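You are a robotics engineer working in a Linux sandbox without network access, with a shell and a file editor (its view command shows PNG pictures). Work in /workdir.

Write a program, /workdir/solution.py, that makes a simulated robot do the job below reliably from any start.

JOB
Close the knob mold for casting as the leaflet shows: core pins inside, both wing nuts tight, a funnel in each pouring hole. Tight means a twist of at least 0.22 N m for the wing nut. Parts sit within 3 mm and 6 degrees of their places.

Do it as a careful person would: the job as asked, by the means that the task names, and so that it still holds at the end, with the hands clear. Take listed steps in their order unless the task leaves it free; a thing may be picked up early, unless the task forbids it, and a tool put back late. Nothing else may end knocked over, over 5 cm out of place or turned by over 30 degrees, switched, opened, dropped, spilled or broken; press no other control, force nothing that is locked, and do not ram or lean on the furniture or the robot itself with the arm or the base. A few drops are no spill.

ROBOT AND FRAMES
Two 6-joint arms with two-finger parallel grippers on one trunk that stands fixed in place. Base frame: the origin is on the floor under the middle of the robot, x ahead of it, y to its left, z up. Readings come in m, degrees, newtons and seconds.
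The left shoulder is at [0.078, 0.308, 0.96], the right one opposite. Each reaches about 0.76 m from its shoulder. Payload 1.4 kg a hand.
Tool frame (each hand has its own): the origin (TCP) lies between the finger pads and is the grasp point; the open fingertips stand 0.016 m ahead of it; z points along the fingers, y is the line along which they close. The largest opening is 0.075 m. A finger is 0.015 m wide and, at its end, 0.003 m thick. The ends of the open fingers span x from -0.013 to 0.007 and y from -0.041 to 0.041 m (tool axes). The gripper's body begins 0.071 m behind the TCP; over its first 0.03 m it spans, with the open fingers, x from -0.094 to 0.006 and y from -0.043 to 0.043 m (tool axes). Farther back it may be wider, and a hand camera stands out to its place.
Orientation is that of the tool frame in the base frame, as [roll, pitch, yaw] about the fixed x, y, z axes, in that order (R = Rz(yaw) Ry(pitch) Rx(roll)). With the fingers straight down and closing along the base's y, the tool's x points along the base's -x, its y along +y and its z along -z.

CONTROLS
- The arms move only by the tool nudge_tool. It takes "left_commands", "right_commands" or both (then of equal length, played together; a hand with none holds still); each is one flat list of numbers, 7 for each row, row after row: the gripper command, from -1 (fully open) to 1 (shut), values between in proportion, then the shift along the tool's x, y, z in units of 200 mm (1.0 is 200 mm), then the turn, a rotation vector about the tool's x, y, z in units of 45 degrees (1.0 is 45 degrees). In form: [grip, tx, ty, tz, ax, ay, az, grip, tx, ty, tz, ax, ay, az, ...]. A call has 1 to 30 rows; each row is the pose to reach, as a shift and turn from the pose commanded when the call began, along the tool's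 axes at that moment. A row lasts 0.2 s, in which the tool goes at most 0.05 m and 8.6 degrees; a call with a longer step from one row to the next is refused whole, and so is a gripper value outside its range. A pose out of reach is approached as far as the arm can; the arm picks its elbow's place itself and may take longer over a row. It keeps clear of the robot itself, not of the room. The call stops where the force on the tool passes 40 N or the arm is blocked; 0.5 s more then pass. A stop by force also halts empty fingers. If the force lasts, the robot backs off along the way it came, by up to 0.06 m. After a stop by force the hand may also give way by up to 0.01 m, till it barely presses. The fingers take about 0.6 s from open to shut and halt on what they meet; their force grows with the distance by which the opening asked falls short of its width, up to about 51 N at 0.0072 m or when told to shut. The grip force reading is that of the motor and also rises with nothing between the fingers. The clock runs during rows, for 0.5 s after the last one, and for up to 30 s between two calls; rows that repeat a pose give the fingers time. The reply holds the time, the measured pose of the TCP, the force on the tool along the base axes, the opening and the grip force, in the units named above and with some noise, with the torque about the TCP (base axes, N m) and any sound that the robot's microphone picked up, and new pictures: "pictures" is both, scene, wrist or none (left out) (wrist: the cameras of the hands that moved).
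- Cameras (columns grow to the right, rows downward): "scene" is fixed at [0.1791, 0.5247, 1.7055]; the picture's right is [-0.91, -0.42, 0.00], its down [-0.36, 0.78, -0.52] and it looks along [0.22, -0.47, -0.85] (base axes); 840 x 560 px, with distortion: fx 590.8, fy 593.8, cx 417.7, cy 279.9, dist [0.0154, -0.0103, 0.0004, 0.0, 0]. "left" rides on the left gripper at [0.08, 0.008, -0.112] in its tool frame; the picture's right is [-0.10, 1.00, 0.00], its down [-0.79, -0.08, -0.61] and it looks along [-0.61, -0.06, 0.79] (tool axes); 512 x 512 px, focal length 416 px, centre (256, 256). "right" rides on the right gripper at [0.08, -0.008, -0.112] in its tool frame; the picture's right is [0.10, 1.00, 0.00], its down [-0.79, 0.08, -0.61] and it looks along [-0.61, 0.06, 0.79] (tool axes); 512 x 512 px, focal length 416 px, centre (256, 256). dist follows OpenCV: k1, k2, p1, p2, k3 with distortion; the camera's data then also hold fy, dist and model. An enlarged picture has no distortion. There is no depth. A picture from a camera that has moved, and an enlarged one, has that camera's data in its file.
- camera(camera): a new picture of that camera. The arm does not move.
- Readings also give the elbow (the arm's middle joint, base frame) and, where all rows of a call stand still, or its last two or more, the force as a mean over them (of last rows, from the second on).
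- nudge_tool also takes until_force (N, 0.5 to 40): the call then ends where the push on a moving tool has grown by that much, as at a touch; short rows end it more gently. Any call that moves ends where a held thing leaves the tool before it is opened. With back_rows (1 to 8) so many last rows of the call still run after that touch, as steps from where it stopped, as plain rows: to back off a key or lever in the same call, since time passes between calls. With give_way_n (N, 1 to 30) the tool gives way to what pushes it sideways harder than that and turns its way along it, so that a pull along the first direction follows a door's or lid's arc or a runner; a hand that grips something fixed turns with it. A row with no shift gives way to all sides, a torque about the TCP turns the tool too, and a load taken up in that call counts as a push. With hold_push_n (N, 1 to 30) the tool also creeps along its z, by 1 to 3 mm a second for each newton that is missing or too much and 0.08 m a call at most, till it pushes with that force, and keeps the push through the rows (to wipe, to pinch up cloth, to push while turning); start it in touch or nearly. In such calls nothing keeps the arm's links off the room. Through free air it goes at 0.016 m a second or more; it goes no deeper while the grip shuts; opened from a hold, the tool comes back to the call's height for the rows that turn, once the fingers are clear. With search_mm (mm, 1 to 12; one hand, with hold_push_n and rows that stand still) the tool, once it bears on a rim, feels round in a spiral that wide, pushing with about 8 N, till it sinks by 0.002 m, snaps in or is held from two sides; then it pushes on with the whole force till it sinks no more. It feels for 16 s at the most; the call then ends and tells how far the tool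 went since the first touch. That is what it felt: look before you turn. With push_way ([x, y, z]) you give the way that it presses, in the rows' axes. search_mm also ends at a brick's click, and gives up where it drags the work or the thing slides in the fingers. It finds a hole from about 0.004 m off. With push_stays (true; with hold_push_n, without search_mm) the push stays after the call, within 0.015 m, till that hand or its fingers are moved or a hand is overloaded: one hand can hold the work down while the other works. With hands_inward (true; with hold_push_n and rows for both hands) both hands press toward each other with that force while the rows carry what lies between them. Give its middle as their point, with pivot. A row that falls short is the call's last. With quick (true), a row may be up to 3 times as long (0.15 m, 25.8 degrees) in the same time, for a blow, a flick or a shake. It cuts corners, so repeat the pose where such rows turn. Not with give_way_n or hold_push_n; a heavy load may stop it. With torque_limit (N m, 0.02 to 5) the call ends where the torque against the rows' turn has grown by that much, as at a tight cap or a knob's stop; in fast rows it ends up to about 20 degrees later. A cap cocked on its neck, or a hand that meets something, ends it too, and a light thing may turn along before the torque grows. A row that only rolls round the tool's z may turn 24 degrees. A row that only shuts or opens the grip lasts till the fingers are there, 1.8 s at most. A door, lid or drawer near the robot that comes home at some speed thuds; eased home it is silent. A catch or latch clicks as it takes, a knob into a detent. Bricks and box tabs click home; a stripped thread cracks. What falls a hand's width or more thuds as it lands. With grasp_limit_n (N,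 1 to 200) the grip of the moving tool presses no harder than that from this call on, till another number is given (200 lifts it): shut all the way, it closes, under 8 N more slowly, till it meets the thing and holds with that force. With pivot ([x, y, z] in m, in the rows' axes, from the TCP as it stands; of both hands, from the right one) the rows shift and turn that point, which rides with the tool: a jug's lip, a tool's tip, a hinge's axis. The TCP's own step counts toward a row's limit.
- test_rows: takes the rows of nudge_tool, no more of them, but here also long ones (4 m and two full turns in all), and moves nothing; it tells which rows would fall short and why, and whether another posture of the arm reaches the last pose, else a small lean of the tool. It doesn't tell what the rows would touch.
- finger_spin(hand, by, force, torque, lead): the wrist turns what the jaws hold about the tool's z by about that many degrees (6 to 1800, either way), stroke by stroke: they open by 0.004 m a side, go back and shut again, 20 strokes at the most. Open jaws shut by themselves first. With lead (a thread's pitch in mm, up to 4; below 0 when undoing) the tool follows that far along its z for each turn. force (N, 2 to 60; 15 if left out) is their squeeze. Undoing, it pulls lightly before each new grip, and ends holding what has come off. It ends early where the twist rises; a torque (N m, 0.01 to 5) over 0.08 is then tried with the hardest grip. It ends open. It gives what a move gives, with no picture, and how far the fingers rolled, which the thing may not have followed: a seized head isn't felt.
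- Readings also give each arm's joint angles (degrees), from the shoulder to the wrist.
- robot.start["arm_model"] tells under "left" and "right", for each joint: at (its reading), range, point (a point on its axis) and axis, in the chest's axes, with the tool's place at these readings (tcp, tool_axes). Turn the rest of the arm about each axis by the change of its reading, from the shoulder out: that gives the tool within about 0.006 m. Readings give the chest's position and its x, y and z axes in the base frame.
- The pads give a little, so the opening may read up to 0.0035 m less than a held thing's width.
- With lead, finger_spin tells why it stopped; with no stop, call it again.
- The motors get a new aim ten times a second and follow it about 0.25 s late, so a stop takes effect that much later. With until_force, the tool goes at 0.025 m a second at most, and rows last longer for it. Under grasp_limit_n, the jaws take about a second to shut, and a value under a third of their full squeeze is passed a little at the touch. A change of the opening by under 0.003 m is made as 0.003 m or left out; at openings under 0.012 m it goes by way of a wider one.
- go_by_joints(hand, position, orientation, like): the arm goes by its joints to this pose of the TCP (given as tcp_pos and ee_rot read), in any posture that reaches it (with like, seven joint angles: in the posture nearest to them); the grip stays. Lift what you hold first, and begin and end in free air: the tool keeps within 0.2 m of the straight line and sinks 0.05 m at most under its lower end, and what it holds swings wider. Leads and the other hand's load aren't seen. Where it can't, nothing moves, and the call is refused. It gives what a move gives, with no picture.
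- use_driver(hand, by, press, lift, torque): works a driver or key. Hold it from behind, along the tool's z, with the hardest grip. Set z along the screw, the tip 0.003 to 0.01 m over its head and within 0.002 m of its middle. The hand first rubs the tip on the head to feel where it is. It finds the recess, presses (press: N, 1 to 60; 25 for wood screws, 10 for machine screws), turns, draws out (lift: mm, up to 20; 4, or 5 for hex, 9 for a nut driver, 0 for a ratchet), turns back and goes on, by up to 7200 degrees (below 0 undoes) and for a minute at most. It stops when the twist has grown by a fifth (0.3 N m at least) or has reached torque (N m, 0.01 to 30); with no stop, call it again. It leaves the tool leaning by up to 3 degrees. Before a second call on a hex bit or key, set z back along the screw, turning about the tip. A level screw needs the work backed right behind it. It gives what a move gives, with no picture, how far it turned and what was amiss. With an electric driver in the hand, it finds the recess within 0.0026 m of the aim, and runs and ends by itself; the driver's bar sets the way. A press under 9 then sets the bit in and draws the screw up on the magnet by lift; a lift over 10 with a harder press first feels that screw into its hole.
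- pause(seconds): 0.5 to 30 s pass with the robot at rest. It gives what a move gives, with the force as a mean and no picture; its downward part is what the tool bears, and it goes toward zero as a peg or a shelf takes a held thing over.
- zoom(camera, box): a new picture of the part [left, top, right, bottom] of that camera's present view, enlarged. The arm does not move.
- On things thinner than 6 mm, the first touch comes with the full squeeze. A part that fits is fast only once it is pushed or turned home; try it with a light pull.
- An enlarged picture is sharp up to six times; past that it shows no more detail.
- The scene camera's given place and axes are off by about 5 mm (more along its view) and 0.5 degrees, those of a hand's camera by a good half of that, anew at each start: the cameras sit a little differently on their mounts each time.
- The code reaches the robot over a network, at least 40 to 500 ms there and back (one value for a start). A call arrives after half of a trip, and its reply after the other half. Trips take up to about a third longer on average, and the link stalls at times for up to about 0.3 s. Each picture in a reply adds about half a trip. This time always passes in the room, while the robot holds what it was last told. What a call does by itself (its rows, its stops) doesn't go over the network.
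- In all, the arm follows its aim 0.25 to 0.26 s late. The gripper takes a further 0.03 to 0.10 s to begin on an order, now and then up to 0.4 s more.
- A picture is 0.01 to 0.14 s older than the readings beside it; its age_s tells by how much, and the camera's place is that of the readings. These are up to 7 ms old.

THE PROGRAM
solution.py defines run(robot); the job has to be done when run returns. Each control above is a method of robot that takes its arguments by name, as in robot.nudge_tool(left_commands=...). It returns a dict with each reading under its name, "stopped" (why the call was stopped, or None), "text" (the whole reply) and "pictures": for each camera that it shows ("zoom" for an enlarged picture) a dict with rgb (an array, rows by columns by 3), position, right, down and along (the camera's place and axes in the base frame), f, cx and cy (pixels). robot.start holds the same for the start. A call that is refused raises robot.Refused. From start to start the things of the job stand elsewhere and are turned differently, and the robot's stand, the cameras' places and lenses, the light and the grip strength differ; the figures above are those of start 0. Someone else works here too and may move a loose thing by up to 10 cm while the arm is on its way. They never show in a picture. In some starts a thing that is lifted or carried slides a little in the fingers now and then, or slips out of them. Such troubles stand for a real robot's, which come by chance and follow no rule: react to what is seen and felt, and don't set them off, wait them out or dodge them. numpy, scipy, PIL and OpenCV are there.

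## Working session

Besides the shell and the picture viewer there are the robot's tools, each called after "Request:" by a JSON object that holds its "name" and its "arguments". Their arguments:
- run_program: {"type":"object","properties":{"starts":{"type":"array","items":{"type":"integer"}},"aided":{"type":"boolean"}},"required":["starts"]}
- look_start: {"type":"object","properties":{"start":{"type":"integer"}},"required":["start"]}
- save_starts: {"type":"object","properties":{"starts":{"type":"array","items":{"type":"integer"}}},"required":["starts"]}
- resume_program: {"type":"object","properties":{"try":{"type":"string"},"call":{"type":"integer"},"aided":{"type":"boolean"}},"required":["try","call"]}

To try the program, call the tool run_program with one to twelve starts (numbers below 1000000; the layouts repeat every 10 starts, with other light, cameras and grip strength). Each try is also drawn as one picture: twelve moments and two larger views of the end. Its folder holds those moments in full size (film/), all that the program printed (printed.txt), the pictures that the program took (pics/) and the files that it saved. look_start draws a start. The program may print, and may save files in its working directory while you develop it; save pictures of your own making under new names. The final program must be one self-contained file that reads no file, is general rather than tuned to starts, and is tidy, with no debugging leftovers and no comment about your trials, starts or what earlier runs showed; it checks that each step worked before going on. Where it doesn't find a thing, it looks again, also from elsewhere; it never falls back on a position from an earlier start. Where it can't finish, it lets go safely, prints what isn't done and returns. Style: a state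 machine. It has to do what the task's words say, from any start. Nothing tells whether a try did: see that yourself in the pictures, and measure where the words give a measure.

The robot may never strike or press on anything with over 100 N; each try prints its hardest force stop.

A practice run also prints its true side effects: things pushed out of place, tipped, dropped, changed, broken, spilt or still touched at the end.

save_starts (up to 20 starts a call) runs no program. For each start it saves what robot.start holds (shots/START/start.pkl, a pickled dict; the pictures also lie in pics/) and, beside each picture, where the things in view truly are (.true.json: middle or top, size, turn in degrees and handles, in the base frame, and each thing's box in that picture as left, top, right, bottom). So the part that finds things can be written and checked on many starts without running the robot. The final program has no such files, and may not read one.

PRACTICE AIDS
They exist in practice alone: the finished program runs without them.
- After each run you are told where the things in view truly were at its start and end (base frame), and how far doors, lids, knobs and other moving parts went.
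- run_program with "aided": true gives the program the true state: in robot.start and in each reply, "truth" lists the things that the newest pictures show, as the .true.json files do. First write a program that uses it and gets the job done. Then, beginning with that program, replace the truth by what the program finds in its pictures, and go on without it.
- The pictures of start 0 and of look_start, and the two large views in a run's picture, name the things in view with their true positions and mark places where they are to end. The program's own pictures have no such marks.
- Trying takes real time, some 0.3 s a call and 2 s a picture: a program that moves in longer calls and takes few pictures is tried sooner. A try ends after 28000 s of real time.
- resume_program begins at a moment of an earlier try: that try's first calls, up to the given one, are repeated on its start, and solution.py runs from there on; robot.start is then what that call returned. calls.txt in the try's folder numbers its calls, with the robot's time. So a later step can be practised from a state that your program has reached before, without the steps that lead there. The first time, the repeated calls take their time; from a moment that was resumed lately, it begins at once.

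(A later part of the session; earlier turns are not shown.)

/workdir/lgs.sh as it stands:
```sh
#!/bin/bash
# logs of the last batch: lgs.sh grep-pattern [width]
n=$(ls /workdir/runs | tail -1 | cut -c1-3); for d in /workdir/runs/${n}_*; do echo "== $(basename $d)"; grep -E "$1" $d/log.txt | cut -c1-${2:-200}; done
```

Request:
{"name": "run_program", "arguments": {"starts": [60,61,62,63,64,65,66,67,68,69], "aided": true}}

```text
start 60: the program ran to its end; ended at 893 s after 377 calls; force stops 59, the hardest at 40 N; side effects: none; picture: runs/044_start60/film.png
truly, at the start (base frame, m): pink mold half middle [0.387, -0.032, 0.765], turned -30.0 degrees; teal mold half middle [0.666, 0.273, 0.765], turned 137.0 degrees; clamp plate middle [0.635, -0.155, 0.766], turned -90.0 degrees; core pin middle [0.377, 0.13, 0.766], turned -135.0 degrees; small funnel middle [0.414, -0.204, 0.773], turned 139.0 degrees; core pin middle [0.623, 0.017, 0.766], turned -171.0 degrees; small funnel middle [0.368, -0.277, 0.762], turned 20.0 degrees; wing nut middle [0.401, 0.058, 0.759], turned 171.0 degrees; wing nut middle [0.572, 0.176, 0.759], turned 177.0 degrees; clamp base middle [0.525, 0.035, 0.795], turned -90.0 degrees; mold project board middle [0.535, 0.035, 0.755], turned -90.0 degrees
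truly, at the end (base frame, m): pink mold half middle [0.527, 0.036, 0.78], turned -88.0 degrees; teal mold half middle [0.527, 0.036, 0.804], turned 92.0 degrees; clamp plate middle [0.526, 0.036, 0.823], turned -89.0 degrees; small funnel middle [0.414, -0.204, 0.773], turned 139.0 degrees; small funnel middle [0.368, -0.277, 0.762], turned 20.0 degrees; wing nut middle [0.524, 0.118, 0.847], turned 67.0 degrees; wing nut middle [0.569, 0.176, 0.759], turned 177.0 degrees; clamp base middle [0.526, 0.036, 0.795], turned -88.0 degrees; mold project board middle [0.535, 0.035, 0.755], turned -90.0 degrees; mold leaflet middle [0.87, -0.064, 0.873], turned -84.0 degrees
Not done: 1 x wing nut not in place, 2 x funnel not in place, wing nuts not tight. Last trouble: the arm was stopped on its way.

start 61: the program ran to its end; ended at 1882 s after 591 calls; force stops 0; side effects: none; picture: runs/044_start61/film.png
truly, at the start (base frame, m): pink mold half middle [0.404, 0.001, 0.765], turned 25.0 degrees; teal mold half middle [0.665, 0.045, 0.765], turned -144.0 degrees; clamp plate middle [0.635, -0.155, 0.766], turned -90.0 degrees; core pin middle [0.643, 0.129, 0.766], turned 164.0 degrees; small funnel middle [0.363, -0.295, 0.762], turned 123.0 degrees; core pin middle [0.56, 0.239, 0.766], turned -106.0 degrees; small funnel middle [0.538, -0.286, 0.773], turned -127.0 degrees; wing nut middle [0.402, -0.235, 0.759], turned -90.0 degrees; wing nut middle [0.384, 0.092, 0.759], turned -4.0 degrees; clamp base middle [0.525, 0.035, 0.795], turned -90.0 degrees; mold project board middle [0.535, 0.035, 0.755], turned -90.0 degrees
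truly, at the end (base frame, m): pink mold half middle [0.526, 0.035, 0.78], turned -90.0 degrees; teal mold half middle [0.526, 0.034, 0.804], turned 90.0 degrees; clamp plate middle [0.706, -0.163, 0.757], turned -107.0 degrees; core pin middle [0.526, 0.011, 0.789], turned 90.0 degrees; small funnel middle [0.363, -0.295, 0.762], turned 123.0 degrees; core pin middle [0.525, 0.058, 0.789], turned 15.0 degrees; small funnel middle [0.538, -0.286, 0.773], turned -127.0 degrees; wing nut middle [0.402, -0.237, 0.759], turned -90.0 degrees; wing nut middle [0.386, 0.092, 0.759], turned -4.0 degrees
Not done: 1 x clamp plate not in place, 2 x wing nut not in place, 2 x funnel not in place, wing nuts not tight. Last trouble: a clamp plate is not to be found.

start 62: the program ran to its end; ended at 1361 s after 529 calls; force stops 0; side effects: none; picture: runs/044_start62/film.png
truly, at the start (base frame, m): pink mold half middle [0.411, 0.344, 0.765], turned 24.0 degrees; teal mold half middle [0.641, 0.076, 0.765], turned -86.0 degrees; clamp plate middle [0.635, -0.105, 0.766], turned -90.0 degrees; core pin middle [0.507, 0.29, 0.766], turned -55.0 degrees; small funnel middle [0.363, 0.1, 0.762], turned 158.0 degrees; core pin middle [0.383, -0.014, 0.766], turned -57.0 degrees; small funnel middle [0.568, -0.176, 0.773], turned -63.0 degrees; wing nut middle [0.389, -0.072, 0.759], turned -121.0 degrees; wing nut middle [0.38, -0.139, 0.759], turned -114.0 degrees; clamp base middle [0.525, 0.085, 0.795], turned -90.0 degrees; mold project board middle [0.535, 0.085, 0.755], turned -90.0 degrees
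truly, at the end (base frame, m): pink mold half middle [0.525, 0.085, 0.78], turned 90.0 degrees; teal mold half middle [0.525, 0.085, 0.804], turned -90.0 degrees; clamp plate middle [0.698, -0.117, 0.756], turned -96.0 degrees; core pin middle [0.525, 0.061, 0.789], turned -131.0 degrees; small funnel middle [0.363, 0.1, 0.762], turned 158.0 degrees; core pin middle [0.526, 0.109, 0.789], turned -44.0 degrees; small funnel middle [0.568, -0.176, 0.773], turned -63.0 degrees; wing nut middle [0.391, -0.07, 0.759], turned -121.0 degrees; wing nut middle [0.381, -0.137, 0.759], turned -114.0 degrees
Not done: 1 x clamp plate not in place, 2 x wing nut not in place, 2 x funnel not in place, wing nuts not tight. Last trouble: a clamp plate is not to be found.

start 63: the program ran to its end; ended at 1756 s after 1039 calls; force stops 1, the hardest at 40 N; side effects: none; picture: runs/044_start63/film.png
truly, at the start (base frame, m): pink mold half middle [0.308, 0.387, 0.765], turned -128.0 degrees; teal mold half middle [0.496, 0.318, 0.765], turned 50.0 degrees; clamp plate middle [0.535, -0.105, 0.766], turned -90.0 degrees; core pin middle [0.315, 0.077, 0.766], turned -64.0 degrees; small funnel middle [0.472, -0.176, 0.773], turned 168.0 degrees; core pin middle [0.309, 0.018, 0.766], turned 14.0 degrees; small funnel middle [0.332, -0.265, 0.752], turned -27.0 degrees; wing nut middle [0.323, 0.154, 0.759], turned -154.0 degrees; wing nut middle [0.61, 0.069, 0.751], turned -59.0 degrees; clamp base middle [0.425, 0.085, 0.795], turned -90.0 degrees; mold project board middle [0.435, 0.085, 0.755], turned -90.0 degrees
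truly, at the end (base frame, m): pink mold half middle [0.429, 0.087, 0.781], turned 88.0 degrees; teal mold half middle [0.429, 0.087, 0.804], turned -92.0 degrees; clamp plate middle [0.428, 0.086, 0.823], turned -92.0 degrees; core pin middle [0.428, 0.063, 0.789], turned 164.0 degrees; small funnel middle [0.427, 0.062, 0.833], turned -165.0 degrees; core pin middle [0.43, 0.111, 0.789], turned 54.0 degrees; small funnel middle [0.43, 0.11, 0.833], turned 13.0 degrees; wing nut middle [0.432, 0.169, 0.84], turned 59.0 degrees; wing nut middle [0.425, 0.005, 0.839], turned -34.0 degrees; green t-shirt middle [0.615, -0.424, 0.775], its own corners (two of the hem, then the upper outer ends) [[0.572, -0.424, 0.745], [0.615, -0.44, 0.745], [0.664, -0.504, 0.745], [0.604, -0.318, 0.747]], the middle of its top edge [0.665, -0.399, 0.745], 20% lying open; shirt basket middle [0.62, -0.42, 0.765], turned -90.0 degrees
The mold is closed: core pins inside, both wing nuts tight, a funnel in each pouring hole.

start 64: the program ran to its end; ended at 2691 s after 1152 calls; force stops 0; side effects: none; picture: runs/044_start64/film.png
truly, at the start (base frame, m): pink mold half middle [0.508, 0.24, 0.765], turned 98.0 degrees; teal mold half middle [0.631, 0.214, 0.765], turned -88.0 degrees; clamp plate middle [0.585, -0.155, 0.766], turned -90.0 degrees; core pin middle [0.557, 0.33, 0.766], turned 20.0 degrees; small funnel middle [0.38, -0.288, 0.773], turned -21.0 degrees; core pin middle [0.419, 0.311, 0.766], turned -153.0 degrees; small funnel middle [0.394, -0.028, 0.773], turned -61.0 degrees; wing nut middle [0.344, 0.048, 0.759], turned 87.0 degrees; wing nut middle [0.57, 0.003, 0.759], turned -40.0 degrees; clamp base middle [0.475, 0.035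, 0.795], turned -90.0 degrees; mold project board middle [0.485, 0.035, 0.755], turned -90.0 degrees
truly, at the end (base frame, m): pink mold half middle [0.475, 0.035, 0.78], turned 90.0 degrees; teal mold half middle [0.476, 0.038, 0.809], turned -91.0 degrees; clamp plate middle [0.475, 0.036, 0.829], turned -90.0 degrees; small funnel middle [0.38, -0.288, 0.773], turned -21.0 degrees; small funnel middle [0.394, -0.028, 0.773], turned -61.0 degrees; wing nut middle [0.475, -0.047, 0.844], turned -31.0 degrees; wing nut middle [0.563, 0.01, 0.758], turned -56.0 degrees
Not done: 1 x wing nut not in place, 2 x funnel not in place, wing nuts not tight. Last trouble: there is no way to take the wing nut.

start 65: the program ran to its end; ended at 3442 s after 1594 calls; force stops 0; side effects: km nut0 on the floor; picture: runs/044_start65/film.png
truly, at the start (base frame, m): pink mold half middle [0.388, 0.114, 0.765], turned 0.0 degrees; teal mold half middle [0.455, 0.315, 0.765], turned -128.0 degrees; clamp plate middle [0.635, -0.155, 0.766], turned -90.0 degrees; core pin middle [0.396, -0.068, 0.766], turned 50.0 degrees; small funnel middle [0.394, -0.245, 0.773], turned -17.0 degrees; core pin middle [0.406, -0.031, 0.766], turned -24.0 degrees; small funnel middle [0.439, 0.032, 0.773], turned -125.0 degrees; wing nut middle [0.648, -0.023, 0.759], turned 28.0 degrees; wing nut middle [0.365, 0.029, 0.751], turned -24.0 degrees; clamp base middle [0.525, 0.035, 0.795], turned -90.0 degrees; mold project board middle [0.535, 0.035, 0.755], turned -90.0 degrees
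truly, at the end (base frame, m): pink mold half middle [0.526, 0.035, 0.78], turned -90.0 degrees; teal mold half middle [0.525, 0.035, 0.804], turned 90.0 degrees; clamp plate middle [0.525, 0.035, 0.823], turned -90.0 degrees; small funnel middle [0.394, -0.245, 0.773], turned -17.0 degrees; small funnel middle [0.439, 0.032, 0.773], turned -125.0 degrees; wing nut middle [0.212, -0.119, 0.007], turned -68.0 degrees; wing nut middle [0.365, 0.027, 0.757], turned -44.0 degrees
Not done: 2 x wing nut not in place, 2 x funnel not in place, wing nuts not tight. Last trouble: a wing nut is not to be found.

start 66: the program ran to its end; ended at 1665 s after 900 calls; force stops 1, the hardest at 40 N; side effects: none; picture: runs/044_start66/film.png
truly, at the start (base frame, m): pink mold half middle [0.458, 0.388, 0.765], turned 126.0 degrees; teal mold half middle [0.573, 0.245, 0.765], turned 73.0 degrees; clamp plate middle [0.535, -0.005, 0.766], turned -90.0 degrees; core pin middle [0.53, 0.483, 0.766], turned 121.0 degrees; small funnel middle [0.444, -0.063, 0.773], turned 97.0 degrees; core pin middle [0.454, 0.501, 0.766], turned 146.0 degrees; small funnel middle [0.41, -0.135, 0.773], turned -102.0 degrees; wing nut middle [0.329, 0.154, 0.759], turned -79.0 degrees; wing nut middle [0.267, 0.209, 0.75], turned 25.0 degrees; clamp base middle [0.425, 0.185, 0.795], turned -90.0 degrees; mold project board middle [0.435, 0.185, 0.755], turned -90.0 degrees
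truly, at the end (base frame, m): pink mold half middle [0.424, 0.184, 0.78], turned 90.0 degrees; teal mold half middle [0.424, 0.185, 0.804], turned 90.0 degrees; clamp plate middle [0.424, 0.184, 0.823], turned -91.0 degrees; core pin middle [0.424, 0.161, 0.789], turned 78.0 degrees; small funnel middle [0.424, 0.16, 0.833], turned -9.0 degrees; core pin middle [0.424, 0.208, 0.789], turned -124.0 degrees; small funnel middle [0.424, 0.208, 0.833], turned -164.0 degrees; wing nut middle [0.423, 0.103, 0.839], turned 85.0 degrees; wing nut middle [0.425, 0.267, 0.839], turned 62.0 degrees; clamp base middle [0.424, 0.185, 0.795], turned -91.0 degrees; green t-shirt middle [0.615, -0.324, 0.775], its own corners (two of the hem, then the upper outer ends) [[0.572, -0.324, 0.745], [0.615, -0.34, 0.745], [0.664, -0.404, 0.745], [0.604, -0.218, 0.747]], the middle of its top edge [0.666, -0.299, 0.745], 20% lying open; mold project board middle [0.435, 0.185, 0.755], turned -90.0 degrees; shirt basket middle [0.62, -0.32, 0.765], turned -90.0 degrees
The mold is closed: core pins inside, both wing nuts tight, a funnel in each pouring hole.

start 67: the program ran to its end; ended at 1560 s after 763 calls; force stops 0; side effects: none; picture: runs/044_start67/film.png
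truly, at the start (base frame, m): pink mold half middle [0.245, 0.315, 0.765], turned 51.0 degrees; teal mold half middle [0.507, 0.372, 0.765], turned -13.0 degrees; clamp plate middle [0.485, -0.105, 0.766], turned -90.0 degrees; core pin middle [0.417, 0.311, 0.766], turned -25.0 degrees; small funnel middle [0.387, -0.221, 0.773], turned -106.0 degrees; core pin middle [0.242, 0.13, 0.766], turned -57.0 degrees; small funnel middle [0.216, 0.028, 0.762], turned 160.0 degrees; wing nut middle [0.304, -0.131, 0.759], turned -162.0 degrees; wing nut middle [0.271, 0.084, 0.759], turned -11.0 degrees; clamp base middle [0.375, 0.085, 0.795], turned -90.0 degrees; mold project board middle [0.385, 0.085, 0.755], turned -90.0 degrees; mold leaflet middle [0.691, -0.016, 0.873], turned -82.0 degrees
truly, at the end (base frame, m): pink mold half middle [0.37, 0.082, 0.78], turned -95.0 degrees; teal mold half middle [0.37, 0.082, 0.804], turned -95.0 degrees; clamp plate middle [0.37, 0.082, 0.823], turned -95.0 degrees; core pin middle [0.372, 0.106, 0.789], turned 18.0 degrees; small funnel middle [0.368, 0.059, 0.833], turned -112.0 degrees; core pin middle [0.368, 0.058, 0.789], turned 5.0 degrees; small funnel middle [0.372, 0.106, 0.833], turned 66.0 degrees; wing nut middle [0.363, 0.0, 0.839], turned 96.0 degrees; wing nut middle [0.378, 0.163, 0.84], turned -110.0 degrees; green t-shirt middle [0.565, -0.424, 0.775], its own corners (two of the hem, then the upper outer ends) [[0.522, -0.424, 0.745], [0.565, -0.44, 0.745], [0.614, -0.504, 0.745], [0.554, -0.318, 0.747]], the middle of its top edge [0.615, -0.399, 0.745], 20% lying open; shirt basket middle [0.57, -0.42, 0.765], turned -90.0 degrees; shirt basket middle [0.57, 0.59, 0.765], turned -90.0 degrees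; clamp base middle [0.37, 0.082, 0.795], turned -95.0 degrees; mold project board middle [0.385, 0.085, 0.755], turned -90.0 degrees
The mold is closed: core pins inside, both wing nuts tight, a funnel in each pouring hole.

start 68: the program ran to its end; ended at 1516 s after 747 calls; force stops 1, the hardest at 40 N; side effects: none; picture: runs/044_start68/film.png
truly, at the start (base frame, m): pink mold half middle [0.284, 0.476, 0.765], turned -120.0 degrees; teal mold half middle [0.425, 0.409, 0.765], turned 177.0 degrees; clamp plate middle [0.485, -0.005, 0.766], turned -90.0 degrees; core pin middle [0.574, 0.346, 0.746], turned 89.0 degrees; small funnel middle [0.552, 0.012, 0.762], turned 79.0 degrees; core pin middle [0.467, 0.223, 0.766], turned -44.0 degrees; small funnel middle [0.553, -0.075, 0.762], turned -5.0 degrees; wing nut middle [0.336, 0.001, 0.759], turned 61.0 degrees; wing nut middle [0.419, -0.05, 0.759], turned -9.0 degrees; clamp base middle [0.375, 0.185, 0.795], turned -90.0 degrees; mold project board middle [0.385, 0.185, 0.755], turned -90.0 degrees; green t-shirt middle [0.565, -0.324, 0.775], its own corners (two of the hem, then the upper outer ends) [[0.522, -0.324, 0.745], [0.565, -0.34, 0.745], [0.614, -0.404, 0.745], [0.554, -0.218, 0.747]], the middle of its top edge [0.615, -0.299, 0.745], 20% lying open; shirt basket middle [0.57, -0.32, 0.765], turned -90.0 degrees; mold leaflet middle [0.693, 0.238, 0.873], turned -91.0 degrees
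truly, at the end (base frame, m): pink mold half middle [0.375, 0.185, 0.78], turned -90.0 degrees; teal mold half middle [0.375, 0.184, 0.804], turned 90.0 degrees; clamp plate middle [0.374, 0.184, 0.823], turned -90.0 degrees; core pin middle [0.375, 0.208, 0.789], turned 169.0 degrees; small funnel middle [0.375, 0.208, 0.833], turned 65.0 degrees; core pin middle [0.375, 0.16, 0.789], turned -45.0 degrees; small funnel middle [0.375, 0.16, 0.833], turned 25.0 degrees; wing nut middle [0.374, 0.103, 0.839], turned 123.0 degrees; wing nut middle [0.375, 0.267, 0.84], turned -89.0 degrees; green t-shirt middle [0.565, -0.324, 0.775], its own corners (two of the hem, then the upper outer ends) [[0.522, -0.324, 0.745], [0.565, -0.34, 0.745], [0.614, -0.404, 0.745], [0.554, -0.218, 0.747]], the middle of its top edge [0.615, -0.299, 0.745], 20% lying open; clamp base middle [0.374, 0.185, 0.795], turned -90.0 degrees; shirt basket middle [0.57, -0.32, 0.765], turned -90.0 degrees; mold project board middle [0.385, 0.185, 0.755], turned -90.0 degrees
The mold is closed: core pins inside, both wing nuts tight, a funnel in each pouring hole.

start 69: the program ran to its end; ended at 2496 s after 1178 calls; force stops 3, the hardest at 40 N; side effects: none; picture: runs/044_start69/film.png
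truly, at the start (base frame, m): pink mold half middle [0.416, 0.362, 0.765], turned -178.0 degrees; teal mold half middle [0.568, 0.155, 0.765], turned 90.0 degrees; clamp plate middle [0.535, -0.155, 0.766], turned -90.0 degrees; core pin middle [0.504, -0.031, 0.766], turned 89.0 degrees; small funnel middle [0.385, -0.13, 0.773], turned -165.0 degrees; core pin middle [0.507, 0.148, 0.766], turned -50.0 degrees; small funnel middle [0.249, -0.256, 0.752], turned 93.0 degrees; wing nut middle [0.437, -0.122, 0.759], turned -98.0 degrees; wing nut middle [0.341, 0.007, 0.759], turned 31.0 degrees; clamp base middle [0.425, 0.035, 0.795], turned -90.0 degrees; mold project board middle [0.435, 0.035, 0.755], turned -90.0 degrees; mold leaflet middle [0.721, 0.12, 0.873], turned -92.0 degrees
truly, at the end (base frame, m): pink mold half middle [0.418, 0.037, 0.781], turned 89.0 degrees; teal mold half middle [0.418, 0.038, 0.804], turned -91.0 degrees; clamp plate middle [0.418, 0.038, 0.823], turned -91.0 degrees; small funnel middle [0.389, -0.149, 0.763], turned 176.0 degrees; core pin middle [0.417, 0.014, 0.789], turned -35.0 degrees; small funnel middle [0.249, -0.256, 0.752], turned 93.0 degrees; wing nut middle [0.416, -0.045, 0.84], turned 60.0 degrees; green t-shirt middle [0.615, -0.474, 0.775], its own corners (two of the hem, then the upper outer ends) [[0.572, -0.474, 0.745], [0.615, -0.49, 0.745], [0.664, -0.554, 0.745], [0.604, -0.368, 0.747]], the middle of its top edge [0.665, -0.449, 0.745], 20% lying open; shirt basket middle [0.62, -0.47, 0.765], turned -90.0 degrees; purple t-shirt middle [0.625, 0.544, 0.775], its own corners (two of the hem, then the upper outer ends) [[0.668, 0.544, 0.745], [0.625, 0.56, 0.745], [0.576, 0.624, 0.745], [0.636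, 0.438, 0.747]], the middle of its top edge [0.575, 0.519, 0.745], 20% lying open; shirt basket middle [0.62, 0.54, 0.765], turned -90.0 degrees
Not done: 2 x funnel not in place, wing nuts not tight. Last trouble: a wing nut is not to be seen on its stud.
```

```bash
cd /workdir && ./lgs.sh 'SETBACK' 170 | awk '{k=$0; sub(/^[^A-Z=]*/,"",k); if(k==p){c++} else {if(c)print "   (x"c" more)"; c=0; print}; p=k}'
```

```text
== 044_start60
[294 703s] SETBACK SCREW the arm was stopped on its way
[297 708s] SETBACK AUDIT the arm was stopped on its way
   (x16 more)
[355 822s] SETBACK AUDIT the mold is not where it was
   (x4 more)
[374 888s] SETBACK AUDIT the arm was stopped on its way
== 044_start61
[206 494s] SETBACK TAKE the fingers missed the clamp plate
[209 497s] SETBACK TAKE the clamp plate is not where it was
[307 850s] SETBACK SEARCH a clamp plate is not to be found
   (x3 more)
== 044_start62
[150 370s] SETBACK TAKE there is no way on with the core pin
[232 489s] SETBACK INSERT the teal mold half does not sit right
[262 542s] SETBACK TAKE the fingers missed the clamp plate
[265 545s] SETBACK TAKE the clamp plate is not where it was
[348 809s] SETBACK SEARCH a clamp plate is not to be found
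   (x2 more)
== 044_start63
[329 725s] SETBACK TAKE the fingers did not get to the wing nut
== 044_start64
[242 507s] SETBACK TAKE there is no way on with the wing nut
   (x10 more)
[521 1438s] SETBACK INSERT the wing nut did not stay in its place
[665 1698s] SETBACK TAKE the wing nut is not where it was
[834 1991s] SETBACK INSERT the wing nut has turned in the fingers
[1054 2385s] SETBACK TAKE there is no way on with the wing nut
[1063 2406s] SETBACK CHOOSE there is no way to take the wing nut
   (x8 more)
== 044_start65
[219 435s] SETBACK TAKE the fingers did not get to the wing nut
[227 475s] SETBACK TAKE there is no way on with the wing nut
[516 1137s] SETBACK SEARCH a wing nut is not to be found
[655 1476s] SETBACK TAKE the wing nut is not where it was
[820 1785s] SETBACK CHOOSE there is no way to take the wing nut
[975 2141s] SETBACK TAKE the wing nut is not where it was
[1130 2461s] SETBACK SEARCH a wing nut is not to be found
[1257 2740s] SETBACK TAKE the wing nut is not where it was
[1302 2806s] SETBACK CHOOSE there is no way to take the wing nut
   (x1 more)
[1591 3432s] SETBACK SEARCH a wing nut is not to be found
== 044_start66
[123 286s] SETBACK TAKE there is no way on with the core pin
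[210 448s] SETBACK TAKE the fingers did not get to the wing nut
[296 678s] SETBACK CHOOSE there is no way to take the wing nut
   (x1 more)
[317 759s] SETBACK TAKE the fingers did not get to the wing nut
== 044_start67
[246 601s] SETBACK INSERT the wing nut does not sit right
   (x1 more)
== 044_start68
[106 266s] SETBACK TAKE there is no way on with the core pin
[162 363s] SETBACK TAKE the fingers did not get to the core pin
[352 816s] SETBACK TAKE there is no way on with the wing nut
== 044_start69
[179 349s] SETBACK TAKE there is no way on with the core pin
[276 536s] SETBACK TAKE there is no way on with the wing nut
[281 559s] SETBACK RECOVER the wing nut slipped out of the fingers
[297 610s] SETBACK TAKE the fingers missed the wing nut
[307 696s] SETBACK RELAY the wing nut slipped out of the fingers
[319 749s] SETBACK TAKE the fingers did not get to the wing nut
[415 1074s] SETBACK INSERT the wing nut does not sit right
   (x1 more)
[533 1312s] SETBACK TAKE there is no way on with the funnel
   (x14 more)
[1176 2487s] SETBACK TIGHTEN a wing nut is not to be seen on its stud
```

```bash
cd /workdir && cat src/q_job.py src/p_nuts.py
```

```text
# ---------------------------------------------------------------- the job

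class State(Enum):
    CALIBRATE = auto()      # find the clamp base, and learn from it where the arms and cameras truly are
    SURVEY = auto()         # measure the board, the leaflet and the large parts
    SEARCH = auto()         # look for the parts that are missing
    CHOOSE = auto()         # decide what the leaflet, or a mishap, asks for next
    TAKE = auto()           # take up the chosen part
    RELAY = auto()          # set it on the mat, for a better grasp or for the other hand
    INSERT = auto()         # put it into its seat and see that it sits there
    SCREW = auto()          # run a wing nut down its stud
    TIGHTEN = auto()        # tighten both wing nuts in turn
    AUDIT = auto()          # look at the mold afresh
    RECOVER = auto()        # after a setback, get the hands free and clear
    FINISH = auto()         # park the arms and report
    END = auto()


class Job(Fitter):
    """The state machine: each state has a method that does its work and returns the next state."""

    MOST_SETBACKS, MOST_ROUNDS = 24, 110

    def __init__(self, robot):
        super().__init__(robot)
        self.leg = None
        self.failed = self.trouble = None       # the state that met the last setback, and what that was
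        self.setbacks = self.rounds = 0
        self.run_in = set()                     # nuts that are down at the plate
        self.tight = self.doubted = self.audited = False

    def run(self, state=State.CALIBRATE):
        while state is not State.END:
            try:
                note('>>', state.name)
                state = getattr(self, 'do_' + state.name.lower())()
            except (Setback, self.robot.Refused) as setback:
                note('SETBACK', state.name, setback)
                self.setbacks += 1
                self.trouble = str(setback)
                if state is not State.RECOVER:
                    self.failed = state
                state = State.RECOVER if self.setbacks < self.MOST_SETBACKS else State.FINISH

    def loose(self, *kinds):
        return [thing for thing in self.things if thing.kind in kinds and thing.seat is None]

    def do_calibrate(self):
        if not any(self.find_base(x, y) for x, y in ((0.43, 0.1), (0.5, 0.0), (0.38, 0.2), (0.38, -0.1), (0.52, 0.2))):
            raise Setback('the clamp base is not to be found')
        if not all(self.learn(arm) for arm in self.arms):
            raise Setback('the clamp base is not seen well enough')
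        self.place_board(self.base.pose @ turn(EZ, np.pi / 2))
        return State.SURVEY

    def do_survey(self):
        self.survey()
        return State.SEARCH

    def do_search(self):
        around, self.lost_at = self.lost_at, None
        if around is not None and self.on_mold(around, 0.05):
            self.doubted = True
            self.find_mold()
        self.search(around)
        note('found', [(t.kind.name[-4:], *(t.middle() / MM).round().astype(int).tolist(), round(tilt(t.pose) / DEG)) for t in self.loose(*PARTS)])
        kind = self.due()
        if kind and not self.loose(kind):
            self.setbacks += self.MOST_SETBACKS // 4
            raise Setback(f'a {kind.name} is not to be found')
        for thing in self.loose(kind):
            for seat in self.free_seats(kind):
                off = inv(self.base.pose @ seat) @ thing.pose
                if norm(off[:2, 3]) < 4 * MM and abs(off[2, 3]) < 8 * MM and tilt(off) < 8 * DEG:
                    thing.seat = seat @ flat(off) if kind is NUT else seat
        return State.CHOOSE

    def do_choose(self):
        self.rounds += 1
        kind = self.due()
        strays = [thing for thing in self.loose(*PARTS) if self.on_mold(thing.middle())]
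        if self.rounds > self.MOST_ROUNDS:
            return State.FINISH
        if self.lost_at is not None or kind and not self.loose(kind):
            return State.SEARCH
        if not strays:
            if self.doubted:
                return State.AUDIT
            if set(self.seated(NUT)) - self.run_in:
                return State.SCREW
            if kind in (FUNNEL, None) and not self.tight:
                return State.TIGHTEN
            if kind is None:
                return State.FINISH if self.audited else State.AUDIT
        wanted = strays or self.loose(kind)
        neighbours = [thing for thing in self.loose(*PARTS) if thing not in wanted
                      and norm(thing.middle() - wanted[0].middle()) < 0.13]
        for things in (wanted, neighbours):
            legs = [leg for leg in map(self.plan_taking, things) if leg]
            if legs:
                self.leg = min(legs, key=lambda leg: leg.cost)
                return State.TAKE
        self.lose(wanted[0])
        raise Setback(f'there is no way to take the {wanted[0].kind.name}')

    def do_take(self):
        leg = self.leg
        self.audited = False
        T = self.approach(leg)
        if T is None:
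            return State.CHOOSE
        self.take(leg, T)
        onward = self.plan_onward(leg, leg.thing.kind is self.due())
        if onward is None:
            raise Setback(f'there is no way on with the {leg.thing.kind.name}')
        leg.end = onward.end
        return State.INSERT if onward.final else State.RELAY

    def do_relay(self):
        self.put_down(self.leg)
        return State.CHOOSE

    def do_insert(self):
        self.check_seat(self.leg.arm, self.leg.thing, self.insert(self.leg))
        return State.CHOOSE

    def do_screw(self):
        nut = next(nut for nut in self.seated(NUT) if nut not in self.run_in)
        arm = self.visit(nut)
        for _ in range(5):
            strokes = int((nut.seat[2, 3] - self.LOWEST - 0.8 * MM) / (self.PITCH / 2))
            met = strokes < 1
            if not met:
                met = self.run_down(arm, nut, min(strokes, 6))
                self.spot_nut(arm, nut)
            if met and nut.seat[2, 3] < self.THREADED:
                self.run_in.add(nut)
                return State.CHOOSE
        if nut.seat[2, 3] > self.THREADED + 1.5 * MM:
            nut.seat = None
        raise Setback('a wing nut does not run down its stud')

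    def do_tighten(self):
        """Each nut eases as the other one is turned, so they take turns till neither gives any more."""
        nuts, held = self.seated(NUT), False
        for count in range(16):
            nut = nuts[count % 2]
            arm = self.visit(nut)
            holds = self.tighten(arm, nut)
            turned = self.spot_nut(arm, nut)
            note('tighten', arm.hand, holds, turned / DEG)
            if held and holds and abs(turned) < 8 * DEG:
                self.tight = True
                return State.CHOOSE
            held = holds
        raise Setback('the wing nuts do not get tight')

    def do_audit(self):
        """Check the uppermost parts in the mold: these are the ones that a mishap can have shifted."""
        arm = self.find_mold()
        for thing in next((things for things in map(self.seated, PARTS[::-1]) if things), []):
            if thing.kind is NUT:
                self.visit(thing)
            else:
                self.check_seat(arm, thing, thing.seat)
        self.doubted, self.audited = False, True
        return State.CHOOSE

    def do_recover(self):
        for arm in self.arms:
            if arm.load:
                arm.set_opening(0)
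                if arm.opening() < 2 * MM:
                    (thing, hold), arm.load = arm.load, None
                    thing.pose, thing.shape = arm.pose() @ hold, thing.kind.shape
                    self.lose(thing)
            if arm.pose()[2, 3] < MAT_Z + 0.125:
                arm.glide(raised(arm.pose(), 0.045))
            if arm.load:
                self.put_back(self.leg)
        self.doubted |= self.failed in (State.INSERT, State.SCREW, State.TIGHTEN)
        return self.failed if self.failed in (State.CALIBRATE, State.SURVEY) else State.CHOOSE

    def do_finish(self):
        for arm in sorted(self.arms, key=lambda arm: arm not in self.working):
            for step in (lambda: arm.load and self.put_back(self.leg), lambda: self.park(arm)):
                try:
                    step()
                except (Setback, self.robot.Refused) as setback:
                    self.trouble, arm.load = str(setback), None
        undone = [f'{len(self.free_seats(kind))} x {kind.name} not in place' for kind in PARTS if self.free_seats(kind)]
        undone += [] if self.tight else ['wing nuts not tight']
        if undone:
            print(f'Not done: {", ".join(undone)}. Last trouble: {self.trouble}.')
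        else:
            print('The mold is closed: core pins inside, both wing nuts tight, a funnel in each pouring hole.')
        return State.END


# ---------------------------------------------------------------- turning the wing nuts

class Fitter(Bench):
    """Turns a nut with both fingertips, a little apart, against its wings: half a turn to a stroke."""

    ROLLS = np.arange(105, -106, -15)
    PITCH = 1.25 * MM
    LOWEST = PLATE.seats[0][2, 3] + PLATE_TOP * MM
    THREADED = NUT.seats[0][2, 3] - 3 * MM
    TWIST = 0.5         # N m; up to 0.2 of that is the friction of wrist and fingertips, and 0.22 counts as tight

    def circuit(self, arm, nut, height):
        """Poses for one stroke with the fingertips at a height, each leaning outward as far as the arm needs; None if it can't."""
        centre = apply(self.base.pose, (*nut.seat[:2, 3], height))
        out = unit((centre - arm.chain.foot) * (1, 1, 0))
        poses = np.array([[shift(*centre) @ turn(np.cross(out, EZ), lean * DEG) @ tool_turn(heading(out) / DEG + roll)
                           @ shift(3 * MM, 0, -15 * MM) for lean in range(0, 37, 2)] for roll in self.ROLLS])
        able = np.minimum(arm.room(poses), arm.room(raised(poses, 0.02)) + 2 * DEG) > 4 * DEG
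        return poses[np.arange(len(poses)), able.argmax(1)] if able.any(1).all() else None

    def visit(self, nut):
        """Bring the better placed hand over a nut, and measure the nut's height and the way its wings point."""
        options = [(arm, self.circuit(arm, nut, nut.seat[2, 3] + 8 * MM)) for arm in self.arms]
        options = [(arm, poses) for arm, poses in options if poses is not None]
        if not options:
            raise Setback('a wing nut is out of reach')
        arm, poses = min(options, key=lambda option: norm(nut.pose[:2, 3] - option[0].chain.foot[:2])
                         - 0.05 * (option[0] in self.working))
        arm.grip = 1 - 2 * 0.026 / 0.075
        self.travel(arm, raised(poses[len(poses) // 2], 0.03))
        self.spot_nut(arm, nut)
        return arm

    def spot_nut(self, arm, nut):
        """Measure a nut on its stud; returns how far it has been screwed on since it was last seen, within half a turn."""
        views = [arm.picture()]
        if not self.spot_mold(views, 0.02):
            raise Setback('the mold is not where it was')
        views.append(arm.picture(nut.corners(14 * MM)))
        self.spot_mold(views, 0, 1)
        found = search_pose(views[1], NUT.shape, [nut.pose @ turn(EZ, a * DEG) for a in range(0, 180, 8)], 4 * MM, nut, keep=3)
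        fit = best_of(fit_pose(views[1:], NUT.shape, T, spread((1, 1, 1), (1, 1, 8)), 2.5 * MM, nut) for _, T in found)
        on_base = inv(self.base.pose) @ fit.pose
        ray = on_base[:3, 3] - apply(inv(self.base.pose), views[1].pose[:3, 3])
        height = on_base[2, 3] + ray[2] * np.dot(nut.seat[:2, 3] - on_base[:2, 3], ray[:2]) / max(ray[:2] @ ray[:2], 1e-3)
        note('nut', fit.support, (on_base[:3, 3] / MM).round(1).tolist(), height / MM, heading(on_base[:3, 0]) / DEG)
        trace('nut', views[1], [(NUT.shape, fit.pose), (self.mold(), self.base.pose)])
        if fit.support < 0.45:
            if nut.seat[2, 3] > self.THREADED:
                self.lose(nut)
            raise Setback('a wing nut is not to be seen on its stud')
        turned = wrap(heading(nut.seat[:3, 0]) - heading(on_base[:3, 0]), np.pi)
        nut.seat = frame(flat(on_base)[:3, :3], (*nut.seat[:2, 3], np.clip(height, self.LOWEST, NUT.seats[0][2, 3])))
        nut.pose = self.base.pose @ nut.seat
        return turned

    def engage(self, arm, nut, height):
        """Set the fingertips down behind the wings. Returns the poses of this stroke."""
        poses = self.circuit(arm, nut, height)
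        behind = [(heading(T[:3, 1]) - heading(nut.pose[:3, 0])) % np.pi for T in poses]
        poses = poses[next(i for i, angle in enumerate(behind) if 70 * DEG < angle < 112 * DEG):]
        self.travel(arm, raised(poses[0], nut.seat[2, 3] + 0.03 - height))
        arm.glide(poses[0], 12 * MM)
        return poses

    def run_down(self, arm, nut, strokes):
        """Turn a free-running nut by so many strokes. Tells whether it has met resistance."""
        height = nut.seat[2, 3] + 8 * MM
        poses = self.engage(arm, nut, height)
        for count in range(1, strokes + 1):
            stopped = arm.play(arm.lead(arm.joints(poses[1:])), free=False, quick=True, torque_limit=0.2)
            note('stroke', count, arm.value('wrist_torque').tolist(), stopped)
            if stopped or count == strokes:
                break
            last, poses = poses[-1], self.circuit(arm, nut, height - count * self.PITCH / 2)
            back = [last @ turn(EZ, -15 * DEG), *raised(poses[-2::-2], 0.023), raised(poses[0], 0.023)]
            arm.play(arm.lead(arm.joints(np.array(back))), quick=True)
            arm.glide(poses[0], 12 * MM)
        self.disengage(arm)
        return bool(stopped)

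    def tighten(self, arm, nut):
        """One stroke in small steps, with the fingertips bearing on the plate: that closes the mold and keeps it
        from sliding. Tells whether the nut came to withstand the twist."""
        poses = self.engage(arm, nut, self.LOWEST + 3 * MM)
        arm.set_opening(0.021)
        path = [moved(a, gap(b, a) * i / 8) for a, b in zip(poses, poses[1:]) for i in range(8)] + [poses[-1]]
        at, tight, log = 0, False, []
        while at < len(path) and not tight:
            arm.bear(path[at], 18)
            twist, spread_by = arm.value('wrist_torque')[2], arm.value('finger_force')
            strayed = norm(apply(inv(path[at]) @ arm.pose(), (0, 0, 0.015))[:2])
            log.append('%.2f/%.0f/%.0f/%.0f' % (twist, spread_by, arm.value('ft_force')[2], strayed / MM))
            tight = twist > self.TWIST + 0.1 or twist > self.TWIST and spread_by > 9
            if strayed > 8 * MM and twist < 0.3:
                log.append('C')
                arm.play(arm.lead([arm.joints(raised(path[max(at - 4, 0)], MM))]), free=False)
            at += 4 if twist < 0.22 and spread_by < 4 else 2 if twist < 0.33 else 1
        note('twists', *log, gap(arm.pose(), path[min(at, len(path) - 1)]))
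        self.disengage(arm)
        return tight

    @staticmethod
    def disengage(arm):
        """Take the fingers off the wings and lift them clear."""
        eased = arm.pose() @ turn(EZ, -18 * DEG)
        for _ in range(3):
            if not arm.play(arm.lead(arm.joints(np.array([eased, raised(eased, 0.015), raised(eased, 0.035)]))), free=False):
                break
```

```bash
cd /workdir && cat src/k_cell.py
```

```text
# ---------------------------------------------------------------- the two arms at the table

def note(*words):
    pass


def trace(tag, view, items):
    pass


class Cell:
    """Both arms and all that is known to stand on the table; moves the arms clear of it."""

    def __init__(self, robot):
        self.robot = robot
        self.arms = [Arm(robot, hand) for hand in ('left', 'right')]
        self.base, self.board, self.leaflet = (Thing(kind, shift(0.38, 0.1, MAT_Z)) for kind in (BASE, BOARD, LEAFLET))
        self.things = [self.base, self.board, self.leaflet]
        self.place_board(self.board.pose)
        self.sightings = []
        self.working = set(self.arms)

    def relief(self, *without):
        held = [arm.load[0] for arm in self.arms if arm.load]
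        return Relief([t for t in self.things if t not in without and t not in held], self.board.pose)

    def missing(self):
        """The kinds of which a part is still to be found."""
        return [kind for kind in PARTS if sum(thing.kind is kind for thing in self.things) < len(kind.seats)]

    def screen(self, view, *without):
        """Note in a view which things may hide others."""
        view.screens = [screen for screen in view.screens if not isinstance(screen[0], Thing)] \
            + [(t, t.shape, t.pose, 0.7 * MM) for t in self.things if t not in (self.board, self.leaflet, *without)]
        return view

    # -- moving

    def route(self, arm, T, relief):
        """Joint angles that lead to a pose: up, across and down, no higher than need be."""
        points = gripper_points(round(arm.opening(), 3))[::2]
        if arm.load:
            thing, hold = arm.load
            points = np.vstack([points, apply(hold, thing.kind.corners), apply(hold, thing.kind.shape.edges[::3, :3])])
        start = arm.pose()
        low, high = arm.chain.range.T + ((4 * DEG,), (-4 * DEG,))
        best = None
        for lift in np.arange(0, 0.3, 0.025):
            level = min(start[2, 3], T[2, 3]) + lift
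            a, b = (raised(P, max(0.0, level - P[2, 3])) for P in (start, T))
            up, down = np.clip(arm.line(start, a), low, high), np.clip(arm.line(T, b), low, high)
            count = int(np.abs(down[-1] - up[-1]).max() / (3 * DEG)) + 2
            bulge = np.sin(np.linspace(0, np.pi, count))[:, None].clip(0) ** 0.6 * (0, 1, -1.3, 0.3, 0, 0)
            for stretch in np.arange(0, 41, 10) * DEG:
                across = np.clip(np.linspace(up[-1], down[-1], count) + stretch * bulge, low, high)
                poses = arm.pose(across)
                clear = arm.chain.clearance(across, poses)
                if clear.min() >= min(0.1, clear[0], clear[-1]):
                    break
            least = relief.gaps(poses, points)[:, 2].min()
            if best is None or least > best[0]:
                best = least, [*up[:-1], *across[::2], *down[::-1], arm.joints(T)]
            if least > 15 * MM:
                break
        return best[1]

    def move(self, arm, T, relief):
        if self.missing():
            relief.floor(MAT_Z + 0.05)
        for _ in range(3):
            stopped = arm.play(arm.lead(self.route(arm, T, relief)))
            if not stopped or norm(gap(arm.pose(), T)[:3]) < 8 * MM:
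                return
            arm.glide(raised(arm.pose(), 0.03))
            if stopped != 'out of reach':
                break
        raise Setback('the arm was stopped on its way')

    def travel(self, arm, T, relief=None):
        """Take an arm to a pose, with the other one out of the way."""
        for other in self.working - {arm}:
            self.park(other)
        self.working.add(arm)
        self.move(arm, T, relief or self.relief())

    def park(self, arm):
        foot = arm.chain.foot
        y = np.clip(self.board.pose[1, 3] + 0.45 * np.sign(foot[1]), foot[1] - 0.15, foot[1] + 0.15)
        out = unit((0.19, y - foot[1], 0))
        T = shift(*(foot[:2] + 0.23 * out[:2]), 0.97) @ tool_turn(heading(out) / DEG)
        self.move(arm, T, self.relief())
        self.working.discard(arm)

    # -- looking

    def outlooks(self, arm, target, distances, relief, pixel=(0, -0.2)):
        """Poses of the tool from which its camera has a point in view."""
        way = arm.mount[:3, :3] @ unit((*pixel, 1))
        poses = np.array([shift(*target) @ tool_turn(yaw, pitch, roll) @ shift(*-(arm.mount[:3, 3] + distance * way))
                          for yaw in range(-180, 180, 20) for pitch in range(-30, 31, 15) for roll in (-25, 0, 25)
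                          for distance in distances])
        poses = poses[arm.room(poses) > 8 * DEG]
        points = gripper_points(0.075)[::2]
        return poses[relief.gaps(poses, points)[:, 2] > 30 * MM]

    def sight_base(self, view, starts, radius):
        """The base's pose as one picture has it, or None."""
        fits = []
        for _ in range(2):
            fits += [fit_pose([view], BASE.shape, T, spread(15, 4), 6 * MM)
                     for _, T in search_pose(view, BASE.shape, starts, radius, level=False, keep=4)]
            fit = max(fits, key=lambda f: f.support * min(f.count, 350), default=None)
            note('sight', fit and (round(fit.support, 2), fit.count))
            if fit is None or fit.support > 0.85:
                break
            starts, radius = [fit.pose @ turn(EZ, angle * DEG) for angle in range(-6, 7, 2)], 0.02
        return fit.pose if fit and fit.support > 0.72 and fit.count > 200 else None

    def place_board(self, T):
        """Note where the board lies; till it is measured, the leaflet is taken to lean right behind it."""
        self.board.pose = frame(rot(EZ * wrap(heading(T[:3, 0]), np.pi)), (*T[:2, 3], MAT_Z))
        self.leaflet.pose = self.board.pose @ shift(0.18, 0, TABLE_Z - MAT_Z)

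    def find_base(self, x, y):
        """Look for the base around a spot of the table."""
        relief = self.relief()
        relief.floor(0.88)
        arm = self.overlook(np.array([x, y, MAT_Z]), relief, 0.37)
        if arm is None:
            return False
        view = arm.picture()
        starts = [shift(x + dx, y + dy, MAT_Z) @ turn(EZ, yaw * DEG)
                  for dx, dy in product(np.arange(-0.14, 0.15, 0.07), repeat=2) for yaw in range(0, 180, 8)]
        T = self.sight_base(view, starts, 0.045)
        if T is None:
            return False
        self.sightings = [(arm, arm.read(), inv(view.pose) @ T)]
        self.base.pose, _ = calibrate(self.arms, self.sightings, frame(levelled(T)[:3, :3], (*T[:2, 3], MAT_Z)))
        self.place_board(self.base.pose @ turn(EZ, np.pi / 2))
        return True

    def learn(self, arm):
        """Learn where an arm and its camera truly are from pictures of the base."""
        relief = self.relief()
        relief.floor(0.86)
        poses = self.outlooks(arm, self.base.middle(), (0.26, 0.34), relief)
        joints = arm.joints(poses)
        apart = np.full(len(poses), np.inf)
        views, mount, good = [], arm.mount, 0
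        choice = np.abs(joints - np.median(joints, 0)).sum(1).argmin()
        while good < 7 and len(views) < good + 4:
            apart = np.minimum(apart, np.linalg.norm((joints - joints[choice]) * (2, 2, 1.5, 1, 1, 0.6), axis=1))
            self.travel(arm, poses[choice], relief)
            views.append(arm.picture())
            turns = [self.base.pose @ turn(EZ, angle * DEG) for angle in range(-8, 9, 2)]
            T = self.sight_base(views[-1], turns, 0.05 if good < 2 else 0.025)
            if T is not None:
                self.sightings.append((arm, arm.read(), inv(views[-1].pose) @ T))
                self.base.pose, misses = calibrate(self.arms, self.sightings, self.base.pose)
                good = sum(miss < 2 and by is arm for miss, (by, _, _) in zip(misses, self.sightings))
            choice = apart.argmax()
        for view in views:
            view.pose, view.screens = mount, []
        fit = max((fit_pose(views, finger_lines(arm.opening()), shift(*start), spread(3, 0.3), 5 * MM, None, np.eye(4))
                   for start in 4 * MM * np.vstack([np.eye(3), -np.eye(3)])), key=lambda f: f.support)
        arm.mount = shift(*-fit.pose[:3, 3]) @ mount
        self.base.pose, misses = calibrate(self.arms, self.sightings, self.base.pose)
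        note(arm.hand, 'mount', fit.support, gap(fit.pose, np.eye(4)), (arm.errors[:6] / DEG).round(1).tolist(), arm.errors[6:], misses.round(1).tolist())
        return good >= 4

    def overlook(self, target, relief, distance=0.3, avoid=()):
        """Bring a camera over a point, as steeply as may be but not from the directions to avoid; returns its arm."""
        options = []
        for arm in self.arms:
            poses = self.outlooks(arm, target, (distance,), relief)
            rays = unit((poses @ arm.mount)[:, :3, 3] - target)
            cost = np.arccos(rays[:, 2]) + 0.3 * np.arccos(-poses[:, 2, 2]) + 0.15 * (arm not in self.working) \
                + 0.05 * np.abs(arm.joints(poses) - arm.read()).sum(1) + 2 * np.maximum(20 * DEG - arm.room(poses), 0)
            for eye in avoid:
                cost += 2 * np.maximum(35 * DEG - np.arccos(np.clip(rays @ unit(eye - target), -1, 1)), 0)
            if len(poses):
                options.append((cost.min(), arm, poses[cost.argmin()]))
        if not options:
            return None
        _, arm, T = min(options, key=lambda option: option[0])
        self.travel(arm, T, relief)
        return arm

    def seated(self, *kinds):
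        return [thing for thing in self.things if thing.seat is not None and thing.kind in kinds]

    def free_seats(self, kind):
        """The empty places for a kind of part, lined up with the parts that it has to fit."""
        under = {thing.kind: flat(thing.seat) for thing in self.seated(PINK, TEAL, PLATE)}
        first, second, share = {PIN: (PINK, PINK, 0), TEAL: (PINK, PINK, 0), PLATE: (BASE, TEAL, 0.4),
                                FUNNEL: (PLATE, TEAL, 0.3)}.get(kind, (BASE, BASE, 0))
        a, b = under.get(first, np.eye(4)), under.get(second, np.eye(4))
        return [moved(a, share * gap(b, a)) @ seat for seat in kind.seats
                if all(norm(gap(seat, thing.seat)[:2]) > 0.01 for thing in self.seated(kind))]

    def due(self):
        """The kind of part that the leaflet asks for next."""
        return next((kind for kind in PARTS if self.free_seats(kind)), None)

    def on_mold(self, point, margin=0.0):
        return (np.abs(apply(inv(self.base.pose), point)[:2]) < BASE.corners.max(0)[:2] + margin).all()

    def mold(self):
        """The base and all that keeps still on it, as one shape."""
        shape = Shape().join(BASE.shape, np.eye(4))
        for thing in self.seated(PINK, PIN, TEAL, PLATE, FUNNEL):
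            shape.join(thing.kind.shape, thing.seat)
        return shape

    def move_base(self, T):
        self.base.pose = T
        for thing in self.seated(*PARTS):
            thing.pose = T @ thing.seat

    def spot_mold(self, views, radius=0.0, doubt=5.0):
        """Measure where the mold stands."""
        shape, start = self.mold(), self.base.pose
        for view in views:
            self.screen(view, self.base, *self.seated(PINK, PIN, TEAL, PLATE, FUNNEL))
        prior = spread(doubt * np.array([1, 1, 0.6]), doubt * np.array([0.2, 0.2, 0.6]))
        starts = [start]
        if radius:
            turns = [start @ turn(EZ, angle * DEG) for angle in range(-6, 7, 2)]
            starts = [T for _, T in search_pose(views[0], shape, turns, radius, keep=2)]
        fit = best_of(fit_pose(views, shape, T, prior, min(3, 1 + doubt) * MM) for T in starts)
        (fit.support < 0.75 or fit.count < 150 or norm(gap(fit.pose, start)[:3]) > 2.5 * MM) and note('mold', fit.support, fit.count, gap(fit.pose, start))
        if fit.support > 0.55:
            self.move_base(fit.pose)
        for view in views:
            self.screen(view)
        return fit.support > 0.55

    def find_mold(self):
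        """Look for the mold from above, where it stood and round about. Returns the arm that sees it."""
        shape, eyes, before = self.mold(), [], self.base.pose
        for _ in range(4):
            relief = self.relief()
            relief.floor(MAT_Z + 0.11)
            arm = self.overlook(self.base.middle(), relief, 0.3, eyes)
            view = arm.picture()
            eyes.append(view.pose[:3, 3])
            if self.spot_mold([view], 0.02):
                return arm
            starts = [shift(x, y) @ before @ turn(EZ, yaw * DEG) for x, y in product((-0.07, 0, 0.07), repeat=2)
                      for yaw in range(-48, 49, 6)]
            self.screen(view, self.base, *self.seated(*PARTS))
            fit = best_of(fit_pose([view], shape, T, spread((15, 15, 3), (1, 1, 4)), 6 * MM)
                          for _, T in search_pose(view, shape, starts, 0.045, keep=4))
            if fit.support > 0.55:
                self.move_base(fit.pose)
                return arm
        raise Setback('the mold is not to be found')

    def spot_load(self, arm, view, fresh=False):
        """Measure how the thing in the fingers sits. Its distance is the least sure, so that is kept unless it slid."""
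        thing, hold = arm.load
        tool = arm.pose()
        before = thing.pose = tool @ hold
        if thing.kind in (PINK, TEAL):
            thing.shape = thing.kind.shape.squeezed(min(1.0, (arm.opening() + 0.2 * MM) / (56 * MM)))
        prior = spread((3, 1.5, 3), (3, 5, 3), tool[:3, :3])
        fit = fit_pose([view], thing.shape, before, prior, 2 * MM, thing)
        for pitches, rolls in ((range(-8, 9, 4), [0]), (range(-60, 61, 6), range(-18, 19, 6))):
            if fit.support < 0.75 or fresh and len(rolls) == 1:
                poses = [tool @ turn(EY, a * DEG) @ turn(EX, b * DEG) @ hold for a in pitches for b in rolls]
                found = search_pose(view, thing.shape, poses, 8 * MM, thing, level=False, keep=3)
                fit = best_of([fit, *(fit_pose([view], thing.shape, T, prior, 3 * MM, thing) for _, T in found)])
        step = gap(fit.pose, before)
        slid = np.linalg.norm(view.project(apply(fit.pose, thing.kind.corners))
                              - view.project(apply(before, thing.kind.corners)), axis=1).mean() / view.scale(thing.middle())
        (slid > 0.5 * MM or fit.support < 0.75) and note('load', fit.support, fit.count, slid / MM, np.r_[step[:3] @ tool[:3, :3], step[3:] @ tool[:3, :3]])
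        if fit.support < 0.45:
            return False
        if fresh or slid > 0.5 * MM or not thing.kind.small:
            ray = unit(thing.middle() - view.pose[:3, 3])
            deeper = ray * np.dot(apply(fit.pose, thing.kind.middle) - thing.middle(), ray)
            thing.pose = shift(*(-0.5 * deeper * (thing.kind.small and slid < 2.5 * MM))) @ fit.pose
            arm.load = thing, inv(tool) @ thing.pose
        return True
```

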